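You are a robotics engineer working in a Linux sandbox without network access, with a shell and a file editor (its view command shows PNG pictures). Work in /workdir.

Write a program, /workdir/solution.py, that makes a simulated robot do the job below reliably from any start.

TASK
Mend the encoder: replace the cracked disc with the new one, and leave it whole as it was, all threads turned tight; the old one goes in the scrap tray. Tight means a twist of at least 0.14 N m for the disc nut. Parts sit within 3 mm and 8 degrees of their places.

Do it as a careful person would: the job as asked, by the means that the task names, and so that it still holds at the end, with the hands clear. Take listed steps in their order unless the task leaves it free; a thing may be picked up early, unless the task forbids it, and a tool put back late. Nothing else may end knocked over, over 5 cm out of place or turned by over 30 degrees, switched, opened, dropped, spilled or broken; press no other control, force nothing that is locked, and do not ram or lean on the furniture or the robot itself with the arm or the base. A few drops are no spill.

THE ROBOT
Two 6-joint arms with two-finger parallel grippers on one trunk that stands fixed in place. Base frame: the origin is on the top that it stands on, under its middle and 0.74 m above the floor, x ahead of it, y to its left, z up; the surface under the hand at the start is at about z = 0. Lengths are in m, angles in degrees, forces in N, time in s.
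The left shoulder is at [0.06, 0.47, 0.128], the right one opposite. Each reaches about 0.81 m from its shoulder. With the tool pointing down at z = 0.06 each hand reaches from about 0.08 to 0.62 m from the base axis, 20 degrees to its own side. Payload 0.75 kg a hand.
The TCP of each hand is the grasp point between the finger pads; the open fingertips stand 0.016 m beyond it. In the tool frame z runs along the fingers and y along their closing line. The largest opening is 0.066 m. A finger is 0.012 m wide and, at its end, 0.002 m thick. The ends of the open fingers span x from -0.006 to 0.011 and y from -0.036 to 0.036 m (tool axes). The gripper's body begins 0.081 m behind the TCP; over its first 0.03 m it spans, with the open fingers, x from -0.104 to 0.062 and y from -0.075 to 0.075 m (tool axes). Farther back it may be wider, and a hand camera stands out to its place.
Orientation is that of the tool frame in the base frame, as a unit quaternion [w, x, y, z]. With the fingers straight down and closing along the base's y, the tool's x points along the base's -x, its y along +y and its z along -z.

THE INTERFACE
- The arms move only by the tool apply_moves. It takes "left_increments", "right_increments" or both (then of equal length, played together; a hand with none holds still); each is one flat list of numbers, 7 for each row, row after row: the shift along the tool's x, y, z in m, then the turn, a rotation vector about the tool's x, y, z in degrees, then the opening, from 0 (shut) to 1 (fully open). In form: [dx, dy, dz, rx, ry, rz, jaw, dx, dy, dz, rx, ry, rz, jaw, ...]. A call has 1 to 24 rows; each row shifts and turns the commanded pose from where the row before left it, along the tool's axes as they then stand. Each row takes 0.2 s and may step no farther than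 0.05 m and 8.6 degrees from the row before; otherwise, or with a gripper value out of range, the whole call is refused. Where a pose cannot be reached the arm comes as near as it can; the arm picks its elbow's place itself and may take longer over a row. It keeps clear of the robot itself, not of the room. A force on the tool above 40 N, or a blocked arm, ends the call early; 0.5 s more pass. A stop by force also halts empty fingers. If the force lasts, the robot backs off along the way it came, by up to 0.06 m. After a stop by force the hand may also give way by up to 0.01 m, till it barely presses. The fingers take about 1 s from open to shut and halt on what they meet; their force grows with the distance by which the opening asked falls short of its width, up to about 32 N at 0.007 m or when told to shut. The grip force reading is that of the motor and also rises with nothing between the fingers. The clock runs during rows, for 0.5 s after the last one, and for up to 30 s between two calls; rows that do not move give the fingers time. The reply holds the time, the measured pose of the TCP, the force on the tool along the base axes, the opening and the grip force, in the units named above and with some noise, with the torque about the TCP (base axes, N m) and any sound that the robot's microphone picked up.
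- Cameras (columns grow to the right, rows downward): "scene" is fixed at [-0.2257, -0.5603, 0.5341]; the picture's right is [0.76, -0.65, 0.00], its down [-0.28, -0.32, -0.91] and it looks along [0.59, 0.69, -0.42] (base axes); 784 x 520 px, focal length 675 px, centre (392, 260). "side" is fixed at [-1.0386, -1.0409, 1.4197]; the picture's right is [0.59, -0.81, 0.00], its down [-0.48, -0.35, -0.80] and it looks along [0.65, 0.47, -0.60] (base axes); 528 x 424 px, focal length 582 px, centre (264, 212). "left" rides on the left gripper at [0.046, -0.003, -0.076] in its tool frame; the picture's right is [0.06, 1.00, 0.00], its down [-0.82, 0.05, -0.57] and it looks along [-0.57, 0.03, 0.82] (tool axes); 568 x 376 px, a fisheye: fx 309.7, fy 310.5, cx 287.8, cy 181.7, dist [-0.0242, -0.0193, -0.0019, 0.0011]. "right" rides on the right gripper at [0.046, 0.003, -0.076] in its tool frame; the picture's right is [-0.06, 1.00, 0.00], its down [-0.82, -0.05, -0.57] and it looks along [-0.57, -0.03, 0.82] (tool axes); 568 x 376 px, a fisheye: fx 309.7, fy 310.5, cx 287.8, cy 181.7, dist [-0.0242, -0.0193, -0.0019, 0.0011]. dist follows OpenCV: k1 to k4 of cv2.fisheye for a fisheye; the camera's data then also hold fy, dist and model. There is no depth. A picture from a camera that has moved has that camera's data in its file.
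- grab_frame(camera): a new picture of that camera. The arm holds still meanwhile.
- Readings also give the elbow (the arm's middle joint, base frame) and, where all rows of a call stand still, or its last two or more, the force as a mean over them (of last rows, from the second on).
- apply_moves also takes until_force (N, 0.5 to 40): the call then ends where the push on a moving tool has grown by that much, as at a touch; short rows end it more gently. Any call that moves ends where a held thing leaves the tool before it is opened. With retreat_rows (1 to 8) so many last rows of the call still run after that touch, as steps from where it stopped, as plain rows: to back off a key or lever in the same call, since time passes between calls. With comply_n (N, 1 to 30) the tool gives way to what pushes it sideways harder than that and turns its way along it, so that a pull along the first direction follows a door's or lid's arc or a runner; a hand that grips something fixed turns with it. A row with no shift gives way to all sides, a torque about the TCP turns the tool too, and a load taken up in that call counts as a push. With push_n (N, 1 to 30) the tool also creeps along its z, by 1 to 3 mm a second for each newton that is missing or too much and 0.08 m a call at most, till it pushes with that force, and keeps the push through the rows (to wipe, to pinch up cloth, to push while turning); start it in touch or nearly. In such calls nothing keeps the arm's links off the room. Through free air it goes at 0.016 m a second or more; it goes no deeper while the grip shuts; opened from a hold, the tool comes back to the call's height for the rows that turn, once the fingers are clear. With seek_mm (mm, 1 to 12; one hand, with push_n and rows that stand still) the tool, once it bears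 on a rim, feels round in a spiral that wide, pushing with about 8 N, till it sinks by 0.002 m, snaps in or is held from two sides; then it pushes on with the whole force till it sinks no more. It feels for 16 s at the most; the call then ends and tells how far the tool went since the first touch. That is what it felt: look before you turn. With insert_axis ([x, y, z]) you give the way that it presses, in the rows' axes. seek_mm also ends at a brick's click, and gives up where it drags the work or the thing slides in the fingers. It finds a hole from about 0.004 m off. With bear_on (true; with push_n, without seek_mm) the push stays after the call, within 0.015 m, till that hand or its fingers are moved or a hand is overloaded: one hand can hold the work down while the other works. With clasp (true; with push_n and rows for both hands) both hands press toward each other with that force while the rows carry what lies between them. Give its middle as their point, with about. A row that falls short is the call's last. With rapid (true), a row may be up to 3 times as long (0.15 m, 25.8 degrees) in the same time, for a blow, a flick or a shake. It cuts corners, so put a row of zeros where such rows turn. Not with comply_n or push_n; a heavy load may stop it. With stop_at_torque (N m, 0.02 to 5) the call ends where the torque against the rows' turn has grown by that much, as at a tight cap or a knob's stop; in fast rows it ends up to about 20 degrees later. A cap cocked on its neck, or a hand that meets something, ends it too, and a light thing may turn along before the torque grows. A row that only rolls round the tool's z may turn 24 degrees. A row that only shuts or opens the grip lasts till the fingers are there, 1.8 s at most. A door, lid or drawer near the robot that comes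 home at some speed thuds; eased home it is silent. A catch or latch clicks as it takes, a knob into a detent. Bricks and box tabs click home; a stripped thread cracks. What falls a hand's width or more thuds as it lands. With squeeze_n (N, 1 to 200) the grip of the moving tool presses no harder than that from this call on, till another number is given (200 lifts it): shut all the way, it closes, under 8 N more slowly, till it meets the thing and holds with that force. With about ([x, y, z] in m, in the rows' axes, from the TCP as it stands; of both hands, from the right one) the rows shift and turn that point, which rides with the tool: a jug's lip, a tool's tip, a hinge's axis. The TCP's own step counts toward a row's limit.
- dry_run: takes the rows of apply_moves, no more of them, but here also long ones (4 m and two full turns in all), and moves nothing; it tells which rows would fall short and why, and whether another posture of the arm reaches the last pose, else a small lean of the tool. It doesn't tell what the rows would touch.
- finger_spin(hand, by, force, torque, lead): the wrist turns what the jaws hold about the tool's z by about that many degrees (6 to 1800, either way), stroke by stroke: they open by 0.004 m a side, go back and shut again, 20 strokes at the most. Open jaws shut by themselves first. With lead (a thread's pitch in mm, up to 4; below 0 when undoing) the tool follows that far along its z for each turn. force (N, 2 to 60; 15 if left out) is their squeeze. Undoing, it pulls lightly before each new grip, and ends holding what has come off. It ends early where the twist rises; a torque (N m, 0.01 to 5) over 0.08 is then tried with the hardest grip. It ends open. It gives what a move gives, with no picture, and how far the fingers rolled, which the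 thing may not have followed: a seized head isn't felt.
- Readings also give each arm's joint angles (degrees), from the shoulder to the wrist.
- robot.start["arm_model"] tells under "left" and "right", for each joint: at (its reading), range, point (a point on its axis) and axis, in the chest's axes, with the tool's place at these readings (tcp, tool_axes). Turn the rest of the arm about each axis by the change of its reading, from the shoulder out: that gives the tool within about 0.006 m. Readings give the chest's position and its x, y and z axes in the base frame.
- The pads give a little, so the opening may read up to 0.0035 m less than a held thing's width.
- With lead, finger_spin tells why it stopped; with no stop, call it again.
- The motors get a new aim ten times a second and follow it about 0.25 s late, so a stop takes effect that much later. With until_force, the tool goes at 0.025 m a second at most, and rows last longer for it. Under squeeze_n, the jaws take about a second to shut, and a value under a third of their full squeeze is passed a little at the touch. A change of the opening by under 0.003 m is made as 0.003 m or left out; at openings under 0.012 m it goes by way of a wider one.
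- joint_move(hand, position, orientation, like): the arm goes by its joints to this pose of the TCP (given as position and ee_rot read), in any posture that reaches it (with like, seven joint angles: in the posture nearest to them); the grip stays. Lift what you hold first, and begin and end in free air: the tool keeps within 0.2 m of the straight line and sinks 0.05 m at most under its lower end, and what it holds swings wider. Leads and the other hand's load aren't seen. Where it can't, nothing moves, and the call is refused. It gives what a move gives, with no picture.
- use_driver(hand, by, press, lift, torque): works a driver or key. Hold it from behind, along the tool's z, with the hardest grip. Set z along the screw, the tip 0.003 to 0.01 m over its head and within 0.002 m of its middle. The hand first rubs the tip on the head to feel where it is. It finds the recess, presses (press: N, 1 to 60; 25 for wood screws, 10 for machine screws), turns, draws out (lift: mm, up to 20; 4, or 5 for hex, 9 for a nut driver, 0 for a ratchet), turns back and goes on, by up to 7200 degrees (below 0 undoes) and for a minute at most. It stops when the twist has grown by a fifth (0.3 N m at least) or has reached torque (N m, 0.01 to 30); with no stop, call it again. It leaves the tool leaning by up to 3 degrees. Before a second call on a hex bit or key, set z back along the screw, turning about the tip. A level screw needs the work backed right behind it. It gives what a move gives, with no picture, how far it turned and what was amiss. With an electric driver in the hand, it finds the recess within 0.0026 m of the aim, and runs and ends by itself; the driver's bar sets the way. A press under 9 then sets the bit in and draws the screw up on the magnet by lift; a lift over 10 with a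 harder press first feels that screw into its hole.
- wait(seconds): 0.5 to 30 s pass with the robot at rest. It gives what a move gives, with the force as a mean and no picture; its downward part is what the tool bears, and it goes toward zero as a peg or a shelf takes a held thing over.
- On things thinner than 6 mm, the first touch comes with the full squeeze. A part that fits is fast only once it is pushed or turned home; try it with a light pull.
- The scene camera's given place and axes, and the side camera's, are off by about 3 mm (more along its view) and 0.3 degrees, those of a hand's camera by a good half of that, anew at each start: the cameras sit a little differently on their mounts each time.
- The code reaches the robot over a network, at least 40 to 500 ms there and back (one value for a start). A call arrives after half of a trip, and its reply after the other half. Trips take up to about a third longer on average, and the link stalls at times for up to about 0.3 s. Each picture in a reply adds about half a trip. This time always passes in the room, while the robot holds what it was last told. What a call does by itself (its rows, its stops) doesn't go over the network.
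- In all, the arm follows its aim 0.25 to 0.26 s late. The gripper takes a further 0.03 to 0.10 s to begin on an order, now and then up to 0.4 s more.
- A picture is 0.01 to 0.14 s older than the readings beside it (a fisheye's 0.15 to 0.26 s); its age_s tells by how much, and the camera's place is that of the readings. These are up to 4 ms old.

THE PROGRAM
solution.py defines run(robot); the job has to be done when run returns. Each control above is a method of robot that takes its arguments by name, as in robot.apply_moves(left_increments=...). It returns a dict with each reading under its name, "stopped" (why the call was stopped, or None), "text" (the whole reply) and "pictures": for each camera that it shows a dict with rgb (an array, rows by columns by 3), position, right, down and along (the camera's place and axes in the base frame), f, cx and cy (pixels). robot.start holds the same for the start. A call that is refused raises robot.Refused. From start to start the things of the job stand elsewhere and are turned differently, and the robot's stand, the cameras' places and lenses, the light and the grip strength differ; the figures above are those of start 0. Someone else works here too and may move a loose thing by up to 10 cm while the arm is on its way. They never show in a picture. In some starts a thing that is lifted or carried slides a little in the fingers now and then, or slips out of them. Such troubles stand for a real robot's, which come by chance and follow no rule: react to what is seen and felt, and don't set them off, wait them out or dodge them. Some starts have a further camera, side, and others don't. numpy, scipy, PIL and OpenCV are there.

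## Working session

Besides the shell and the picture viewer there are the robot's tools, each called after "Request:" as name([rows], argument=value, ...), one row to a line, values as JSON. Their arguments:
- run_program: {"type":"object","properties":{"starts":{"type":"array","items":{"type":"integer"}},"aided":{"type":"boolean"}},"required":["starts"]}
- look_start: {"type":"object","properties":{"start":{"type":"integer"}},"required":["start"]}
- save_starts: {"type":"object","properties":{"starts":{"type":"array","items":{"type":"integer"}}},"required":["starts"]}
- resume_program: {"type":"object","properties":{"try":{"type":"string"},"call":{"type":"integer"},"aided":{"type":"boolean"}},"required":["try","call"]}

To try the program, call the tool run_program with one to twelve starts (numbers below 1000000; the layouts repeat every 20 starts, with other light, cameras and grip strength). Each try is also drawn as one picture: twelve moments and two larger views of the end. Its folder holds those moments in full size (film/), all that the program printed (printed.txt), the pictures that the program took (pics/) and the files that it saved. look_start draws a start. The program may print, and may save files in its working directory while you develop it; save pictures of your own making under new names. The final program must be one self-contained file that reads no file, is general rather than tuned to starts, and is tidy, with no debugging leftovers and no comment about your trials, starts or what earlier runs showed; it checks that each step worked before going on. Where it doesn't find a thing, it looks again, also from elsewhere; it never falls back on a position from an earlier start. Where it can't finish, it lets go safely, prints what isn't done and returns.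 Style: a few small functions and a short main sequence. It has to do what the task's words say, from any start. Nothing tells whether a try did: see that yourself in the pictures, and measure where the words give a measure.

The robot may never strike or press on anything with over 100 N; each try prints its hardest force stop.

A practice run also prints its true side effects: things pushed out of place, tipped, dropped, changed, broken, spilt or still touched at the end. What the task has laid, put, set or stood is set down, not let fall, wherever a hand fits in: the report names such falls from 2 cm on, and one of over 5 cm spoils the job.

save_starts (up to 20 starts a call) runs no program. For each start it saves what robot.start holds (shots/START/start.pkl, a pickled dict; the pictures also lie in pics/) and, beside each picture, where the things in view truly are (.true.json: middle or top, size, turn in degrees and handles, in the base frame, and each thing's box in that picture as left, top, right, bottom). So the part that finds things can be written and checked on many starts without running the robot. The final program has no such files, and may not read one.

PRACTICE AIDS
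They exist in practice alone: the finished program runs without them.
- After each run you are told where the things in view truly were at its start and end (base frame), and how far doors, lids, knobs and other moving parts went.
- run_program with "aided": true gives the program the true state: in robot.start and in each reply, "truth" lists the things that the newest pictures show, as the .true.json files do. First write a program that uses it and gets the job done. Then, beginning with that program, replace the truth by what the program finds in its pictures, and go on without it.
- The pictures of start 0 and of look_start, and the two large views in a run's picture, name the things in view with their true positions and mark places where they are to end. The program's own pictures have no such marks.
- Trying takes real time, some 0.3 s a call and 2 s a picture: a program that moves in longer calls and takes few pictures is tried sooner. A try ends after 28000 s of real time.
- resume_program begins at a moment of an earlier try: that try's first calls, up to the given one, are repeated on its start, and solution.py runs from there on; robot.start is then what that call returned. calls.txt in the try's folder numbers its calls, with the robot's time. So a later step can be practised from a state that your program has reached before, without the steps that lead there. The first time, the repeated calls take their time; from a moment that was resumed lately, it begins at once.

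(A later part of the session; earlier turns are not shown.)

View /workdir/runs/037_start946/film.png

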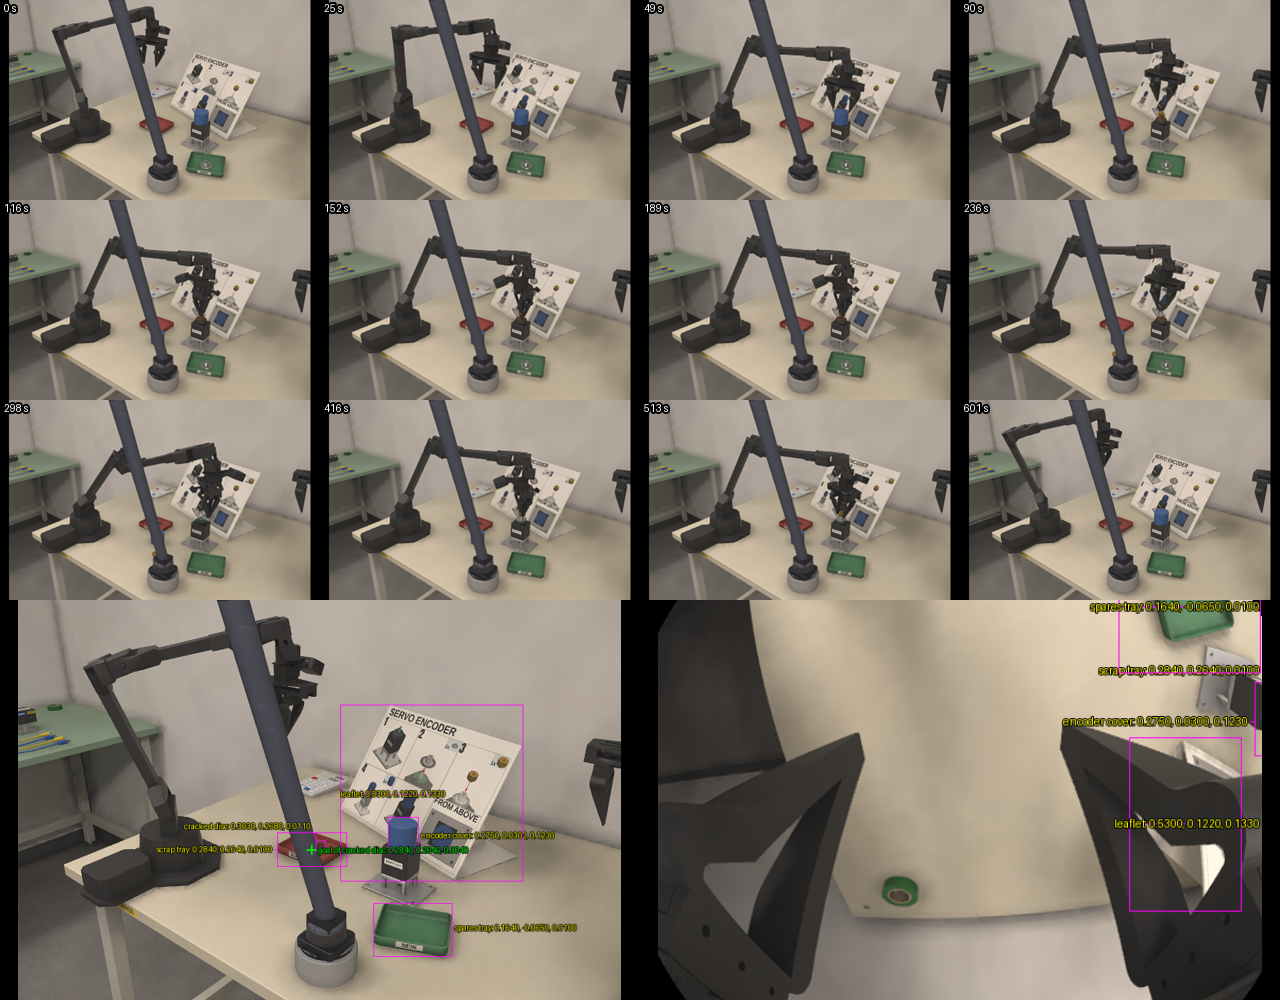

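Request:
run_program(starts=[1156,1177,1198,1219,1220,1241,1262,1283,1306,1330,1343,1361], aided=false)

```text
start 1156: the program ran to its end; ended at 615 s after 363 calls; force stops 0; side effects: none; picture: runs/038_start1156/film.png
truly, at the start (base frame, m): new disc middle [0.188, -0.235, 0.011], turned -108.0 degrees; encoder cover middle [0.125, -0.02, 0.123], turned -90.0 degrees; scrap top [0.135, 0.21, 0.004], turned -90.0 degrees; leaflet middle [0.413, -0.12, 0.133], turned -91.0 degrees; spares tray middle [0.188, -0.235, 0.01], turned -108.0 degrees; scrap tray middle [0.135, 0.21, 0.01], turned -90.0 degrees
truly, at the end (base frame, m): new disc middle [0.125, -0.02, 0.12], turned -106.0 degrees; disc nut middle [0.125, -0.02, 0.134], turned -56.0 degrees; encoder cover middle [0.125, -0.02, 0.123], turned -76.0 degrees; cracked disc middle [0.144, 0.215, 0.011], turned -108.0 degrees; scrap top [0.135, 0.207, 0.004], turned -90.0 degrees; spares tray middle [0.188, -0.237, 0.01], turned -108.0 degrees; scrap tray middle [0.135, 0.207, 0.01], turned -90.0 degrees; leaflet middle [0.413, -0.12, 0.133], turned -91.0 degrees; calculator middle [0.455, 0.45, 0.01], turned -99.0 degrees; insulating tape middle [0.485, -0.52, 0.01], turned -90.0 degrees
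Once more, as the nut slipped out of the fingers.
Once more, as the nut slipped out of the fingers.
Once more, as the cover is not where it was.
The encoder is mended.

start 1177: the program ran to its end; ended at 522 s after 299 calls; force stops 0; side effects: none; picture: runs/038_start1177/film.png
truly, at the start (base frame, m): new disc middle [0.321, -0.267, 0.011], turned -90.0 degrees; encoder cover middle [0.225, -0.07, 0.123], turned -90.0 degrees; scrap top [0.235, 0.16, 0.004], turned -90.0 degrees; scrap tray middle [0.235, 0.16, 0.01], turned -90.0 degrees; spares tray middle [0.321, -0.267, 0.01], turned -90.0 degrees; leaflet middle [0.551, 0.044, 0.133], turned -87.0 degrees
truly, at the end (base frame, m): new disc middle [0.225, -0.07, 0.12], turned -91.0 degrees; disc nut middle [0.225, -0.07, 0.134], turned -121.0 degrees; encoder cover middle [0.225, -0.07, 0.123], turned -92.0 degrees; cracked disc middle [0.243, 0.159, 0.011], turned -90.0 degrees; scrap top [0.235, 0.157, 0.004], turned -90.0 degrees; spares tray middle [0.321, -0.269, 0.01], turned -90.0 degrees; scrap tray middle [0.235, 0.157, 0.01], turned -90.0 degrees; calculator middle [0.555, 0.4, 0.01], turned -99.0 degrees
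The encoder is mended.

start 1198: the program ran to its end; ended at 606 s after 351 calls; force stops 0; side effects: none; picture: runs/038_start1198/film.png
truly, at the start (base frame, m): new disc middle [0.177, -0.274, 0.011], turned -87.0 degrees; encoder cover middle [0.225, -0.07, 0.123], turned -90.0 degrees; scrap top [0.235, 0.16, 0.004], turned -90.0 degrees; leaflet middle [0.423, -0.04, 0.133], turned -92.0 degrees; scrap tray middle [0.235, 0.16, 0.01], turned -90.0 degrees; spares tray middle [0.177, -0.274, 0.01], turned -87.0 degrees
truly, at the end (base frame, m): new disc middle [0.225, -0.07, 0.12], turned -86.0 degrees; disc nut middle [0.225, -0.07, 0.134], turned -119.0 degrees; encoder cover middle [0.225, -0.07, 0.123], turned -90.0 degrees; cracked disc middle [0.241, 0.155, 0.011], turned -31.0 degrees; scrap top [0.235, 0.16, 0.004], turned -90.0 degrees; spares tray middle [0.177, -0.274, 0.01], turned -87.0 degrees; scrap tray middle [0.235, 0.16, 0.01], turned -90.0 degrees; leaflet middle [0.423, -0.04, 0.133], turned -92.0 degrees; calculator middle [0.555, 0.4, 0.01], turned -99.0 degrees
Once more, as the nut is not where it was.
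The encoder is mended.

start 1219: the program ran to its end; ended at 636 s after 308 calls; force stops 0; side effects: none; picture: runs/038_start1219/film.png
truly, at the start (base frame, m): new disc middle [0.146, -0.138, 0.011], turned -97.0 degrees; encoder cover middle [0.275, -0.07, 0.123], turned -90.0 degrees; scrap top [0.285, 0.16, 0.004], turned -90.0 degrees; scrap tray middle [0.285, 0.16, 0.01], turned -90.0 degrees; spares tray middle [0.146, -0.138, 0.01], turned -97.0 degrees; leaflet middle [0.536, -0.054, 0.133], turned -75.0 degrees
truly, at the end (base frame, m): new disc middle [0.275, -0.07, 0.12], turned -34.0 degrees; disc nut middle [0.275, -0.07, 0.134], turned -118.0 degrees; encoder cover middle [0.275, -0.07, 0.123], turned -91.0 degrees; cracked disc middle [0.285, 0.173, 0.011], turned -90.0 degrees; scrap top [0.285, 0.161, 0.004], turned -90.0 degrees; scrap tray middle [0.285, 0.161, 0.01], turned -90.0 degrees; spares tray middle [0.145, -0.138, 0.01], turned -97.0 degrees; leaflet middle [0.536, -0.054, 0.133], turned -75.0 degrees
The encoder is mended.

start 1220: the program ran to its end; ended at 597 s after 355 calls; force stops 0; side effects: none; picture: runs/038_start1220/film.png
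truly, at the start (base frame, m): new disc middle [0.305, -0.232, 0.011], turned -68.0 degrees; encoder cover middle [0.275, -0.07, 0.123], turned -90.0 degrees; scrap top [0.285, 0.16, 0.004], turned -90.0 degrees; scrap tray middle [0.285, 0.16, 0.01], turned -90.0 degrees; spares tray middle [0.305, -0.232, 0.01], turned -68.0 degrees; leaflet middle [0.575, -0.102, 0.133], turned -97.0 degrees
truly, at the end (base frame, m): new disc middle [0.275, -0.07, 0.12], turned -69.0 degrees; disc nut middle [0.275, -0.07, 0.134], turned -122.0 degrees; encoder cover middle [0.139, -0.287, 0.023], turned -104.0 degrees; cracked disc middle [0.296, 0.165, 0.011], turned -72.0 degrees; scrap top [0.285, 0.16, 0.004], turned -90.0 degrees; spares tray middle [0.305, -0.231, 0.01], turned -68.0 degrees; scrap tray middle [0.285, 0.16, 0.01], turned -90.0 degrees; leaflet middle [0.575, -0.102, 0.133], turned -97.0 degrees
Stopped, as there is nowhere to put the cover. Not done: closing the cover.

start 1241: the program ran to its end; ended at 587 s after 309 calls; force stops 0; side effects: none; picture: runs/038_start1241/film.png
truly, at the start (base frame, m): new disc middle [0.247, -0.22, 0.011], turned -75.0 degrees; encoder cover middle [0.275, -0.02, 0.123], turned -90.0 degrees; scrap top [0.285, 0.21, 0.004], turned -90.0 degrees; leaflet middle [0.488, -0.064, 0.133], turned -95.0 degrees; spares tray middle [0.247, -0.22, 0.01], turned -75.0 degrees; scrap tray middle [0.285, 0.21, 0.01], turned -90.0 degrees
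truly, at the end (base frame, m): new disc middle [0.275, -0.02, 0.12], turned -77.0 degrees; encoder cover middle [0.275, -0.02, 0.123], turned -88.0 degrees; cracked disc middle [0.294, 0.216, 0.011], turned -90.0 degrees; scrap top [0.285, 0.21, 0.004], turned -90.0 degrees; spares tray middle [0.247, -0.22, 0.01], turned -75.0 degrees; scrap tray middle [0.285, 0.21, 0.01], turned -90.0 degrees; leaflet middle [0.488, -0.064, 0.133], turned -95.0 degrees
The encoder is mended.

start 1262: the program ran to its end; ended at 654 s after 339 calls; force stops 0; side effects: none; picture: runs/038_start1262/film.png
truly, at the start (base frame, m): new disc middle [0.203, -0.306, 0.011], turned -63.0 degrees; encoder cover middle [0.275, -0.07, 0.123], turned -90.0 degrees; scrap top [0.285, 0.16, 0.004], turned -90.0 degrees; spares tray middle [0.203, -0.306, 0.01], turned -63.0 degrees; calculator middle [0.605, 0.4, 0.01], turned -99.0 degrees; leaflet middle [0.546, 0.028, 0.133], turned -71.0 degrees; scrap tray middle [0.285, 0.16, 0.01], turned -90.0 degrees
truly, at the end (base frame, m): new disc middle [0.275, -0.07, 0.12], turned -69.0 degrees; disc nut middle [0.275, -0.07, 0.134], turned -117.0 degrees; encoder cover middle [0.275, -0.07, 0.123], turned -95.0 degrees; cracked disc middle [0.281, 0.173, 0.011], turned -45.0 degrees; scrap top [0.285, 0.16, 0.004], turned -90.0 degrees; spares tray middle [0.203, -0.305, 0.01], turned -63.0 degrees; scrap tray middle [0.285, 0.16, 0.01], turned -90.0 degrees
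Once more, as the cracked disc is not where it was.
The encoder is mended.

start 1283: the program ran to its end; ended at 636 s after 343 calls; force stops 0; side effects: none; picture: runs/038_start1283/film.png
truly, at the start (base frame, m): new disc middle [0.174, -0.188, 0.011], turned -106.0 degrees; encoder cover middle [0.225, 0.03, 0.123], turned -90.0 degrees; scrap top [0.235, 0.26, 0.004], turned -90.0 degrees; leaflet middle [0.472, 0.035, 0.133], turned -99.0 degrees; scrap tray middle [0.235, 0.26, 0.01], turned -90.0 degrees; spares tray middle [0.174, -0.188, 0.01], turned -106.0 degrees
truly, at the end (base frame, m): new disc middle [0.225, 0.03, 0.12], turned -108.0 degrees; encoder cover middle [0.225, 0.03, 0.123], turned -93.0 degrees; cracked disc middle [0.247, 0.262, 0.011], turned -90.0 degrees; scrap top [0.235, 0.26, 0.004], turned -90.0 degrees; scrap tray middle [0.235, 0.26, 0.01], turned -90.0 degrees; spares tray middle [0.174, -0.187, 0.01], turned -106.0 degrees; leaflet middle [0.472, 0.035, 0.133], turned -99.0 degrees; calculator middle [0.555, 0.5, 0.01], turned -99.0 degrees
The encoder is mended.

start 1306: the program ran to its end; ended at 586 s after 288 calls; force stops 0; side effects: none; picture: runs/038_start1306/film.png
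truly, at the start (base frame, m): new disc middle [0.165, -0.063, 0.011], turned -68.0 degrees; encoder cover middle [0.275, 0.03, 0.123], turned -90.0 degrees; scrap top [0.285, 0.26, 0.004], turned -90.0 degrees; scrap tray middle [0.285, 0.26, 0.01], turned -90.0 degrees; spares tray middle [0.165, -0.063, 0.01], turned -68.0 degrees; leaflet middle [0.53, 0.122, 0.133], turned -110.0 degrees; calculator middle [0.605, 0.5, 0.01], turned -99.0 degrees
truly, at the end (base frame, m): new disc middle [0.275, 0.03, 0.12], turned -22.0 degrees; encoder cover middle [0.275, 0.03, 0.123], turned -91.0 degrees; cracked disc middle [0.305, 0.261, 0.011], turned -90.0 degrees; scrap top [0.285, 0.26, 0.004], turned -90.0 degrees; scrap tray middle [0.285, 0.26, 0.01], turned -90.0 degrees; leaflet middle [0.53, 0.122, 0.133], turned -110.0 degrees; spares tray middle [0.165, -0.063, 0.01], turned -68.0 degrees
The encoder is mended.

start 1330: the program ran to its end; ended at 527 s after 281 calls; force stops 0; side effects: none; picture: runs/038_start1330/film.png
truly, at the start (base frame, m): new disc middle [0.156, -0.011, 0.011], turned -78.0 degrees; encoder cover middle [0.275, 0.08, 0.123], turned -90.0 degrees; scrap top [0.285, 0.31, 0.004], turned -90.0 degrees; scrap tray middle [0.285, 0.31, 0.01], turned -90.0 degrees; calculator middle [0.605, 0.55, 0.01], turned -99.0 degrees
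truly, at the end (base frame, m): new disc middle [0.275, 0.08, 0.12], turned -47.0 degrees; encoder cover middle [0.275, 0.08, 0.123], turned -89.0 degrees; cracked disc middle [0.308, 0.311, 0.011], turned -92.0 degrees; scrap top [0.284, 0.31, 0.004], turned -90.0 degrees; scrap tray middle [0.284, 0.31, 0.01], turned -90.0 degrees; spares tray middle [0.156, -0.011, 0.01], turned -78.0 degrees; leaflet middle [0.508, -0.012, 0.133], turned -74.0 degrees
The encoder is mended.

start 1343: the program ran to its end; ended at 592 s after 326 calls; force stops 0; side effects: none; picture: runs/038_start1343/film.png
truly, at the start (base frame, m): new disc middle [0.174, -0.188, 0.011], turned -106.0 degrees; encoder cover middle [0.225, 0.03, 0.123], turned -90.0 degrees; scrap top [0.235, 0.26, 0.004], turned -90.0 degrees; leaflet middle [0.472, 0.035, 0.133], turned -99.0 degrees; scrap tray middle [0.235, 0.26, 0.01], turned -90.0 degrees; spares tray middle [0.174, -0.188, 0.01], turned -106.0 degrees
truly, at the end (base frame, m): new disc middle [0.225, 0.03, 0.12], turned -105.0 degrees; encoder cover middle [0.225, 0.03, 0.123], turned -91.0 degrees; cracked disc middle [0.24, 0.257, 0.011], turned -90.0 degrees; scrap top [0.235, 0.26, 0.004], turned -90.0 degrees; scrap tray middle [0.235, 0.26, 0.01], turned -90.0 degrees; spares tray middle [0.174, -0.187, 0.01], turned -106.0 degrees; leaflet middle [0.472, 0.035, 0.133], turned -99.0 degrees; calculator middle [0.555, 0.5, 0.01], turned -99.0 degrees
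The encoder is mended.

start 1361: the program ran to its end; ended at 639 s after 343 calls; force stops 0; side effects: none; picture: runs/038_start1361/film.png
truly, at the start (base frame, m): new disc middle [0.247, -0.22, 0.011], turned -74.0 degrees; encoder cover middle [0.275, -0.02, 0.123], turned -90.0 degrees; scrap top [0.285, 0.21, 0.004], turned -90.0 degrees; leaflet middle [0.488, -0.064, 0.133], turned -95.0 degrees; spares tray middle [0.247, -0.22, 0.01], turned -74.0 degrees; scrap tray middle [0.285, 0.21, 0.01], turned -90.0 degrees
truly, at the end (base frame, m): new disc middle [0.275, -0.02, 0.12], turned -74.0 degrees; encoder cover middle [0.275, -0.02, 0.123], turned -78.0 degrees; cracked disc middle [0.296, 0.208, 0.011], turned -86.0 degrees; scrap top [0.285, 0.21, 0.004], turned -90.0 degrees; spares tray middle [0.247, -0.22, 0.01], turned -74.0 degrees; scrap tray middle [0.285, 0.21, 0.01], turned -90.0 degrees; leaflet middle [0.488, -0.064, 0.133], turned -95.0 degrees
The encoder is mended.
```

```bash
cd /workdir; ls dev; ls runs/038_start1220 runs/038_start1220/pics | head -100
```

```text
_resume.py
ba0.py
base.py
build.sh
calls.py
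crops.py
db.py
db2.py
dbg.py
devwrap.py
e1.py
e10.py
e11.py
e12.py
e13.py
e14.py
e15.py
e16.py
e17.py
e18.py
e19.py
e2.py
e20.py
e21.py
e22.py
e3.py
e4.py
e5.py
e6.py
e7.py
e8.py
e9.py
fixview.py
ftest.py
held.py
jt.py
keep
kin.py
load.py
maps.py
maps2.py
mkresume.py
mont.py
mtest.py
notes.py
p1_geom.py
p2_view.py
p3_models.py
p4_arm.py
p5_bench.py
p6_job.py
partcal.py
plot.py
ptest.py
replay.py
servocal.py
slides.py
stest.py
tipcal.py
tips0.py
tq.py
vis.py
runs/038_start1220:
calls.txt
film
film.png
pics
printed.txt
solution.py

runs/038_start1220/pics:
000_left.json
000_left.png
000_right.json
000_right.png
000_scene.json
000_scene.png
000_side.json
000_side.png
004_right.json
004_right.png
006_right.json
006_right.png
008_right.json
008_right.png
011_right.json
011_right.png
016_left.json
016_left.png
019_left.json
019_left.png
021_left.json
021_left.png
023_left.json
023_left.png
030_right.json
030_right.png
033_right.json
033_right.png
043_right.json
043_right.png
061_right.json
061_right.png
063_right.json
063_right.png
125_right.json
125_right.png
144_right.json
144_right.png
146_right.json
146_right.png
157_right.json
157_right.png
176_left.json
176_left.png
179_left.json
179_left.png
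186_left.json
186_left.png
198_left.json
198_left.png
203_right.json
203_right.png
205_right.json
205_right.png
213_right.json
213_right.png
215_right.json
215_right.png
221_right.json
221_right.png
224_right.json
224_right.png
240_right.json
240_right.png
245_right.json
245_right.png
249_right.json
249_right.png
258_right.json
258_right.png
261_right.json
261_right.png
264_right.json
264_right.png
266_right.json
266_right.png
330_right.json
330_right.png
332_right.json
332_right.png
339_right.json
339_right.png
341_right.json
341_right.png
345_right.json
345_right.png
353_right.json
353_right.png
356_right.json
356_right.png
358_right.json
```

```bash
cd /workdir; sed -n 1,430p solution.py
```

```text
"""Replaces the cracked disc of a servo encoder.

The arms are soft and read their pose some degrees wrong, so each precise step is measured with the
hand camera against a model of the servo. Lengths are in m and angles in degrees. A pose is a 4 x 4
matrix, and the origin of a part is the middle of its underside.
"""
from contextlib import suppress
from itertools import chain

import cv2
import numpy as np
from scipy.ndimage import map_coordinates
from scipy.spatial.transform import Rotation


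class Trouble(Exception):
    """A step can't be done."""


class Mishap(Trouble):
    """A step went wrong and may be tried again."""


# ---------------------------------------------------------------- geometry

def pose(place=(0, 0, 0), turn=(0, 0, 0)):
    """The pose at a place, turned by a rotation vector."""
    out = np.eye(4)
    out[:3, :3] = Rotation.from_rotvec(turn, degrees=True).as_matrix()
    out[:3, 3] = place
    return out


def about(pivot, change):
    """A motion: a shift, and a turn about the pivot."""
    return pose(pivot + change[:3], change[3:]) @ pose(-pivot)


def moved(frame, points):
    return np.asarray(points, float) @ frame[:3, :3].T + frame[:3, 3]


def turn_of(matrix):
    return Rotation.from_matrix(matrix[:3, :3]).as_rotvec(degrees=True)


def tilt_of(frame):
    """The angle between a frame's z and straight up."""
    return np.degrees(np.arccos(np.clip(frame[2, 2], -1, 1)))


def yaw_of(tool):
    return np.degrees(np.arctan2(-tool[0, 1], tool[1, 1]))


def apart(a, b):
    """The distance between places, seen from above."""
    return np.linalg.norm((np.asarray(a) - b)[..., :2], axis=-1)


def shifts(reach, step, heights=(0,)):
    steps = np.arange(-reach, reach + step / 2, step)
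    return np.array([pose((x, y, z)) for x in steps for y in steps for z in heights])


def path(start, end, speed):
    """Poses along the straight way between two poses. A long way ends in shorter steps."""
    way, turn = end[:3, 3] - start[:3, 3], turn_of(end @ np.linalg.inv(start))
    count = int(np.ceil(max(np.linalg.norm(way) / speed, np.linalg.norm(turn) / 7, 1e-3)))
    steps = np.r_[0, np.ones(count), [0.5, 0.2] if np.linalg.norm(way) > 0.015 else []]
    return [about(start[:3, 3], np.r_[way, turn] * share) @ start for share in np.cumsum(steps) / steps.sum()]


def ring(radius, z, count=48):
    angles = np.linspace(0, 2 * np.pi, count, endpoint=False)
    return np.c_[radius * np.cos(angles), radius * np.sin(angles), np.full(count, z)]


def drum(radius, low, high, bevel=0.0):
    return np.vstack([ring(radius, low), ring(radius, high - bevel), ring(radius - bevel, high)])


def block(half_x, half_y, low, high, corner=0.0, bevel=0.0):
    round_ = drum(corner + 1e-6, low, high, bevel)
    return round_ + np.sign(round_ + [1e-9, 1e-9, 0]) * [half_x - corner, half_y - corner, 0]


# ---------------------------------------------------------------- pictures

# The bench as a grid of cells, and the corners of a finger in the tool frame.
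CELL = 0.002
MAP = np.dstack([*np.meshgrid(np.arange(-0.12, 0.56, CELL), np.arange(-0.56, 0.56, CELL), indexing='ij')])
MAP = np.dstack([MAP, np.zeros(MAP.shape[:2])])
FINGER = np.array([[0.0085, 0, 0.016], [-0.002, 0, 0.016], [0.0085, 0.0025, 0.016], [-0.016, 0, -0.055],
                   [0.0145, 0.03, -0.015], [0.024, 0.05, -0.045], [-0.016, 0.05, -0.06], [0.026, 0, -0.045]])


def colours_of(rgb):
    """Brightness, blue against yellow, and red against green."""
    r, g, b = np.moveaxis(rgb, -1, 0)
    return np.stack([(r + g + b) / 3, b - (r + g) / 2, r - g], axis=-1)


def bench_colour(pictures):
    """The commonest bright colour at the top of some pictures, where they show the bench."""
    pixels = np.vstack([cv2.blur(p['rgb'].astype(np.float32), (3, 3))[:100, 60:-60].reshape(-1, 3) for p in pictures])
    pixels = pixels[pixels.sum(axis=1) > np.percentile(pixels.sum(axis=1), 35)]
    colour = np.median(pixels, axis=0)
    for width in (0.08, 0.04, 0.04):
        light, blue, red = colours_of(pixels / colour).T
        colour = np.median(pixels[np.hypot(blue, red) < width * light], axis=0)
    return colour


def camera_pose(picture):
    out = pose(picture['position'])
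    out[:3, :3] = Rotation.from_matrix(np.c_[picture['right'], picture['down'], picture['along']]).as_matrix()
    return out


class View:
    """A hand camera's picture, with its colours taken relative to the bench's."""

    def __init__(self, picture, bench, tool, mount, gap):
        rgb = cv2.GaussianBlur(picture['rgb'].astype(np.float32), (0, 0), 0.7)
        relative = rgb / np.float32(bench)
        clipped = np.clip((rgb - 240) / 10, 0, 1)
        self.colours = colours_of(relative + clipped * (relative.max(axis=2, keepdims=True) - relative))
        self.focal = np.array([picture['f'], picture['fy']])
        self.centre = np.array([picture['cx'], picture['cy']]) - 0.5
        self.dist = np.r_[np.asarray(picture['dist'])[::-1], 1.0]
        self.mount, self.gap = mount, gap
        self.set_tool(tool)
        self.blind = cv2.dilate((picture['rgb'].max(axis=2) < 6).astype(np.uint8), np.ones((7, 7)))
        self.fingers = self.masked([moved(tool, (FINGER + [0, gap / 2, 0]) * [1, side, 1]) for side in (1, -1)])

    def set_tool(self, tool):
        self.tool, self.frame = tool, tool @ self.mount

    def pixels(self, points):
        """Where the fisheye shows these points."""
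        x = (points - self.frame[:3, 3]) @ self.frame[:3, :3]
        off = np.hypot(x[..., 0], x[..., 1]) + 1e-12
        angle = np.minimum(np.arctan2(off, x[..., 2]), 1.4)
        return x[..., :2] * (angle * np.polyval(self.dist, angle ** 2) / off)[..., None] * self.focal + self.centre

    def sample(self, image, pixels):
        return map_coordinates(image, [pixels[..., 1], pixels[..., 0]], order=1, mode='nearest')

    def shows(self, points, pixels, behind=(), margin=3):
        """Which points are in the picture, and hidden neither by the fingers nor by these bodies."""
        height, width = self.blind.shape
        u, v = np.round(pixels[..., 0]).astype(int), np.round(pixels[..., 1]).astype(int)
        inside = (u > 2) & (u < width - 3) & (v > 2) & (v < height - 3)
        u, v = u.clip(0, width - 1), v.clip(0, height - 1)
        between = np.abs((points - self.tool[:3, 3]) @ self.tool[:3, 1]) < self.gap / 2 + 0.001
        return inside & (self.masked(behind, margin)[v, u] == 0) & (between | (self.fingers[v, u] == 0))

    def outline(self, body):
        """Points along the outline of a convex body, a few pixels apart."""
        rays = body - self.frame[:3, 3]
        ahead = rays.mean(axis=0) / np.linalg.norm(rays.mean(axis=0))
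        side = np.cross(ahead, self.frame[:3, 1])
        flat = np.c_[rays @ side, rays @ np.cross(ahead, side)] / np.maximum(rays @ ahead, 1e-3)[:, None]
        corners = body[cv2.convexHull(flat.astype(np.float32), returnPoints=False)[:, 0]]
        return self.trace(np.vstack([corners, corners[:1]]))

    def trace(self, line):
        """Points along a line, a few pixels apart."""
        run = np.r_[0, np.cumsum(np.linalg.norm(np.diff(self.pixels(line), axis=0), axis=1))]
        steps = np.linspace(0, run[-1], max(12, int(run[-1] / 3)), endpoint=False)
        return np.stack([np.interp(steps, run, line[:, k]) for k in range(3)], axis=1)

    def from_above(self, z, behind=()):
        """Brightness and the two tints on the MAP's cells at the level z, and which cells are in sight."""
        points = MAP + [0, 0, z]
        pixels = self.pixels(points).astype(np.float32)
        light, blue, red = np.moveaxis(cv2.remap(cv2.blur(self.colours, (2, 2)), pixels, None, cv2.INTER_LINEAR), -1, 0)
        steep = np.linalg.norm(points - self.frame[:3, 3], axis=-1) < 1.7 * (self.frame[2, 3] - z)
        return light, blue / (light + 0.03), red / (light + 0.03), steep & self.shows(points, pixels, behind, 6)

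    def masked(self, bodies, margin=3):
        """The blind mask with what these convex bodies hide added to it."""
        mask = self.blind.copy()
        for body in bodies:
            polygon = [np.round(self.pixels(self.outline(body))).astype(np.int32)]
            cv2.fillPoly(mask, polygon, 1)
            cv2.polylines(mask, polygon, True, 1, 2 * margin)
        return mask


class Edge:
    """The outline of a convex body, or an open line, with a colour that is higher inside.

    The colour is given by weights on the three of colours_of; without one, any change counts.
    """

    def __init__(self, body, colour=None, step=0.05, behind=(), noise=2.0, closed=True):
        self.body, self.colour, self.step = np.asarray(body, float), colour, step
        self.behind, self.noise, self.closed = behind, noise, closed

    def visible(self, view, frame):
        """The points that are in sight, their pixels and their inward normals."""
        body = moved(frame, self.body)
        points = view.outline(body) if self.closed else view.trace(body)
        pixels = view.pixels(points)
        along = np.gradient(pixels, axis=0)
        normals = along[:, ::-1] * [-1, 1] / (np.linalg.norm(along, axis=1, keepdims=True) + 1e-9)
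        normals *= np.sign(np.sum(normals * (pixels.mean(axis=0) - pixels)))
        keep = view.shows(points, pixels, [moved(frame, b) for b in self.behind])
        return points[keep], pixels[keep], normals[keep]

    def rise(self, view, pixels, normals, reach):
        """How much the colour rises across the pixels, in steps of the brightness round them."""
        change = np.stack([view.sample(view.colours[..., k], pixels + reach * normals)
                           - view.sample(view.colours[..., k], pixels - reach * normals) for k in range(3)], axis=-1)
        step = self.step * (0.1 + view.sample(view.colours[..., 0], pixels).mean(axis=-1, keepdims=True))
        if self.colour is None:
            return np.linalg.norm(change * [1, 2, 2], axis=-1) / step
        return change @ np.asarray(self.colour, float) / step

    def match(self, view, frame, span):
        """The points in sight, where the picture has them, along which normals, and whether it has."""
        points, pixels, normals = self.visible(view, frame)
        offsets = np.arange(-span - 0.5, span + 0.6, 0.5)
        rise = self.rise(view, pixels[:, None] + offsets[:, None] * normals[:, None], normals[:, None], 1.0)
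        peaks = (rise[:, 1:-1] >= rise[:, :-2]) & (rise[:, 1:-1] > rise[:, 2:])
        merit = np.where(peaks, rise[:, 1:-1], 0) * np.exp(-0.5 * (offsets[1:-1] / span) ** 2)
        best, rows = merit.argmax(axis=1) + 1, np.arange(len(points))
        before, peak, after = rise[rows, best - 1], rise[rows, best], rise[rows, best + 1]
        shift = offsets[best] + 0.25 * np.clip((before - after) / (before - 2 * peak + after - 1e-9), -1, 1)
        return points, pixels + shift[:, None] * normals, normals, peaks[rows, best - 1] & (peak > 1)


class Spots:
    """Small dark spots, which are matched in the way of an Edge."""

    def __init__(self, points, behind, noise=0.35):
        self.points, self.behind, self.noise = np.asarray(points, float), behind, noise

    def match(self, view, frame, span):
        points = moved(frame, self.points)
        points = points[view.shows(points, view.pixels(points), [moved(frame, b) for b in self.behind], 6)]
        light = np.log(view.colours[..., 0] + 0.05)
        dark = cv2.GaussianBlur(light, (0, 0), 2.4) - cv2.GaussianBlur(light, (0, 0), 1.2)
        steps = np.arange(-span - 1, span + 1.1, 0.25)
        grid = np.stack(np.meshgrid(steps, steps), axis=-1).reshape(-1, 2)
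        around = view.pixels(points)[:, None] + grid
        depth = view.sample(dark, around)
        weights = np.maximum(depth - 0.7 * depth.max(axis=1, keepdims=True), 0) + 1e-12
        found = np.sum(around * weights[..., None], axis=1) / weights.sum(axis=1, keepdims=True)
        seen = (depth.max(axis=1) > 0.02) & (np.abs(grid[depth.argmax(axis=1)]).max(axis=1) < span + 0.8)
        return (np.repeat(points, 2, axis=0), np.repeat(found, 2, axis=0),
                np.tile(np.eye(2), (len(points), 1)), np.repeat(seen, 2))


def fit(view, marks, frame, spread, spans=(6, 3, 2), pivot=(0, 0, 0)):
    """Moves a model from its expected pose onto the picture.

    spread says by how much each of the six coordinates may be off. Gives the pose and, for each
    mark, the share of its visible points that agree with the picture.
    """
    pivot, spread, change = moved(frame, pivot), np.asarray(spread, float), np.zeros(6)
    for span in spans:
        found = [mark.match(view, about(pivot, change * spread) @ frame, span) for mark in marks]
        points, targets, normals, seen = (np.concatenate(column) for column in zip(*found))
        points = moved(np.linalg.inv(about(pivot, change * spread)), points)
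        noise = np.concatenate([np.full(len(f[0]), mark.noise) for mark, f in zip(marks, found)])

        def misses(c):
            return np.sum((view.pixels(moved(about(pivot, c * spread), points)) - targets) * normals, axis=1)

        for _ in range(4):
            miss = misses(change)
            slopes = np.stack([(misses(change + 1e-3 * unit) - miss) / 1e-3 for unit in np.eye(6)], axis=1)
            weights = seen / noise ** 2 / (1 + (miss / (0.4 * span)) ** 2)
            change -= np.linalg.solve(slopes.T * weights @ slopes + np.eye(6), slopes.T @ (weights * miss) + change)
    agree = np.split(seen & (np.abs(misses(change)) < 1.2), np.cumsum([len(f[0]) for f in found])[:-1])
    return about(pivot, change * spread) @ frame, [a.mean() if len(a) else 0.0 for a in agree]


def search(view, marks, frame, motions, reach=2.0):
    """The pose, out of the expected one moved by each motion, whose edges suit the picture best."""
    score = np.zeros(len(motions))
    for mark in marks:
        points, pixels, normals = mark.visible(view, frame)
        if len(points) > 5:
            keep = slice(None, None, 1 + len(points) // 40)
            points = np.einsum('mij,nj->mni', motions[:, :3, :3], points[keep]) + motions[:, None, :3, 3]
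            pixels = view.pixels(points)
            rise = np.clip(mark.rise(view, pixels, normals[keep], reach), 0, 3)
            score += np.mean(rise * view.shows(points, pixels), axis=1)
    return motions[score.argmax()] @ frame, score.max()


# ---------------------------------------------------------------- the servo and its parts

# The servo's frame has its origin on the bench, under the shaft.
MOTOR = block(0.028, 0.028, 0.0402, 0.1, 0.003, 0.0025)
PLATE = block(0.0446, 0.0596, 0, 0.006)
SCREWS = [(x, y, 0.0073) for x in (-0.0361, 0.0361) for y in (-0.0512, 0.0512)]
SHAFT_TOP = 0.135
PITCH = 0.001
TIGHT = 0.14


def within(value, low, high, soft=0.06):
    """1 between the bounds and 0 outside them, with a soft change."""
    return np.clip(np.minimum(value - low, high - value) / soft + 0.5, 0, 1)


def is_red(light, blue, red):
    return within(red, 0.4, 9)


def is_green(light, blue, red):
    return within(red, -9, -0.2) * within(blue, -9, 0.25)


def is_bench(light, blue, red):
    return within(blue, -0.07, 0.05, 0.03) * within(red, -0.06, 0.06, 0.03) * within(light, 0.42, 9)


def is_ground(*tints):
    return np.minimum(is_bench(*tints) + is_red(*tints) + is_green(*tints), 1)


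def is_blue(light, blue, red):
    return within(blue, 0.3, 9)


def is_brass(light, blue, red):
    return within(blue, -9, -0.4) * within(red, -0.05, 0.4)


def is_copper(light, blue, red):
    return within(blue, -0.42, -0.1) * within(red, 0.1, 0.4)


def is_steel(light, blue, red):
    grain = cv2.blur(np.abs(light - cv2.blur(light, (5, 5))), (3, 3)) / (light + 0.1)
    grey = within(red, -0.18, 0.1) * within(blue, -0.1, 0.3)
    return grey * np.maximum(within(blue, 0.04, 9, 0.04), within(grain, 0.04, 9, 0.04))


class Part:
    """A round part of the encoder, and where it was last known to be.

    width is the fingers' gap on it and grip the TCP's height over its underside. Its underside
    meets the servo at the height mouth, is home at the height seat, and while fitted stands at level.
    """

    def __init__(self, name, bodies, marks, tint, width, grip, squeeze, mouth, seat, fitted=True):
        self.name, self.bodies, self.marks, self.tint = name, bodies, marks, tint
        self.radius, self.height = np.vstack(bodies).max(axis=0)[1:]
        self.width, self.grip, self.squeeze, self.mouth, self.seat = width, grip, squeeze, mouth, seat
        self.fitted, self.level = fitted, seat
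        self.place, self.lost = None, not fitted


def make_cover():
    body = drum(0.02745, 0, 0.046, 0.0003)
    return Part('cover', [body], [Edge(body, (0, 1, -1), 0.1)], is_blue, 0.054, 0.036, 20, 0.108, 0.1)


def make_nut():
    marks = [Edge(drum(0.01086, 0.0045, 0.014)), Edge(ring(0.0034, 0.014)), Edge(ring(0.0108, 0.014))]
    return Part('nut', [drum(0.01086, 0, 0.014)], marks, is_brass, 0.0207, 0.0195, 200, SHAFT_TOP, 0.127)


def make_disc(name, tint, fitted):
    plate, hub = drum(0.02125, 0, 0.0012), drum(0.009, 0.0012, 0.014)
    marks = [Edge(plate, None, 0.06, [hub]), Edge(ring(0.00462, 0.014), None, 0.06),
             Edge(ring(0.0091, 0.0137), None, 0.04), Edge(ring(0.014, 0.0012), (1, 0, 0), 0.04, [hub], 4.0)]
    return Part(name, [plate, hub], marks, tint, 0.017, 0.021, 25, SHAFT_TOP, 0.113, fitted)


def servo_marks(cover_on):
    """The motor, the plate, its screws and, if it is on, the cover."""
    if cover_on:
        top = [drum(0.02745, 0.1, 0.146, 0.0003)]
    else:
        top = [drum(0.022, 0.105, 0.116), drum(0.012, 0.116, 0.149)]
    marks = [Edge(MOTOR, (-1, 0, 0), 0.1, top), Edge(PLATE, (0, 1, 0), 0.02, [MOTOR] + top, 3.0),
             Spots(SCREWS, [MOTOR] + top)]
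    return marks + [Edge(top[0], (0, 1, -1), 0.1)] * cover_on


# ---------------------------------------------------------------- an arm

JOINTS = [0, 1, 3, 4, 5, 6]  # the readings of the joints that move
DEAD_BAND = np.array([0.09, 1.0, 0.36, 0.1, 0.18, 0.18])
SAG = np.array([0, 0.7, -0.2, 0, 0, 0])
SLACK = np.r_[0.0001, 0.0001, 0.0015, np.radians([1.6, 1.6, 1.6])]  # the error that spares a stiff joint a move
STRETCH = 0.592  # from the shoulder to the wrist
ROLL_LIMIT = 165
FULL_OPENING = 0.066
PAD = 0.0015  # the pads' middle, along the tool's x
TIPS = (PAD, 0, 0.016)
FINGERTIP = np.array([[0.0093, 0.012, 0.004], [0.0082, 0.002, 0.016], [0.0082, 0, 0.016],
                      [-0.0017, 0, 0.016], [-0.0038, 0, 0.004]])
SAFE_HEIGHT = 0.2  # of the TCP, to pass over the servo
FELT = 7  # N: a touch, told from the joints' friction
ASKEW, SLID = 8, 0.005  # how far a held part may tilt and slide
ROUGHLY = dict(across=0.01, height=0.012, angle=3)


def upright(place, yaw=0.0, lean=0.0):
    """A pose of the tool with the fingers down, or leaning away from the camera's side."""
    return pose(place, (0, 0, yaw)) @ pose(turn=(0, 180 + lean, 0))


class Arm:
    """An arm, steered in true coordinates.

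    Its joints truly stand at their readings plus a bias, which the pictures tell. Each sticks until
    its command leads it by its dead band; lead keeps track of where in that band the command lies.
    """

    def __init__(self, robot, hand):
        self.robot, self.hand = robot, hand
        model, chest = robot.start['arm_model'][hand], np.array(robot.start['chest position'])
        self.zero, self.points = np.array(model['at'])[JOINTS], np.array(model['point'])[JOINTS] + chest
        self.axes = np.array(model['axis'])[JOINTS]
        self.axes /= np.linalg.norm(self.axes, axis=1, keepdims=True)
        self.home = pose(model['tcp'] + chest, turn_of(np.array(model['tool_axes']).T))
        self.shoulder, self.side = self.points[1], np.sign(self.points[1, 1])
        self.bias, self.lead = np.zeros(6), np.zeros(6)
        self.opening, self.held, self.in_hand, self.snapped = FULL_OPENING, None, None, False
        self.read(robot.start)
```

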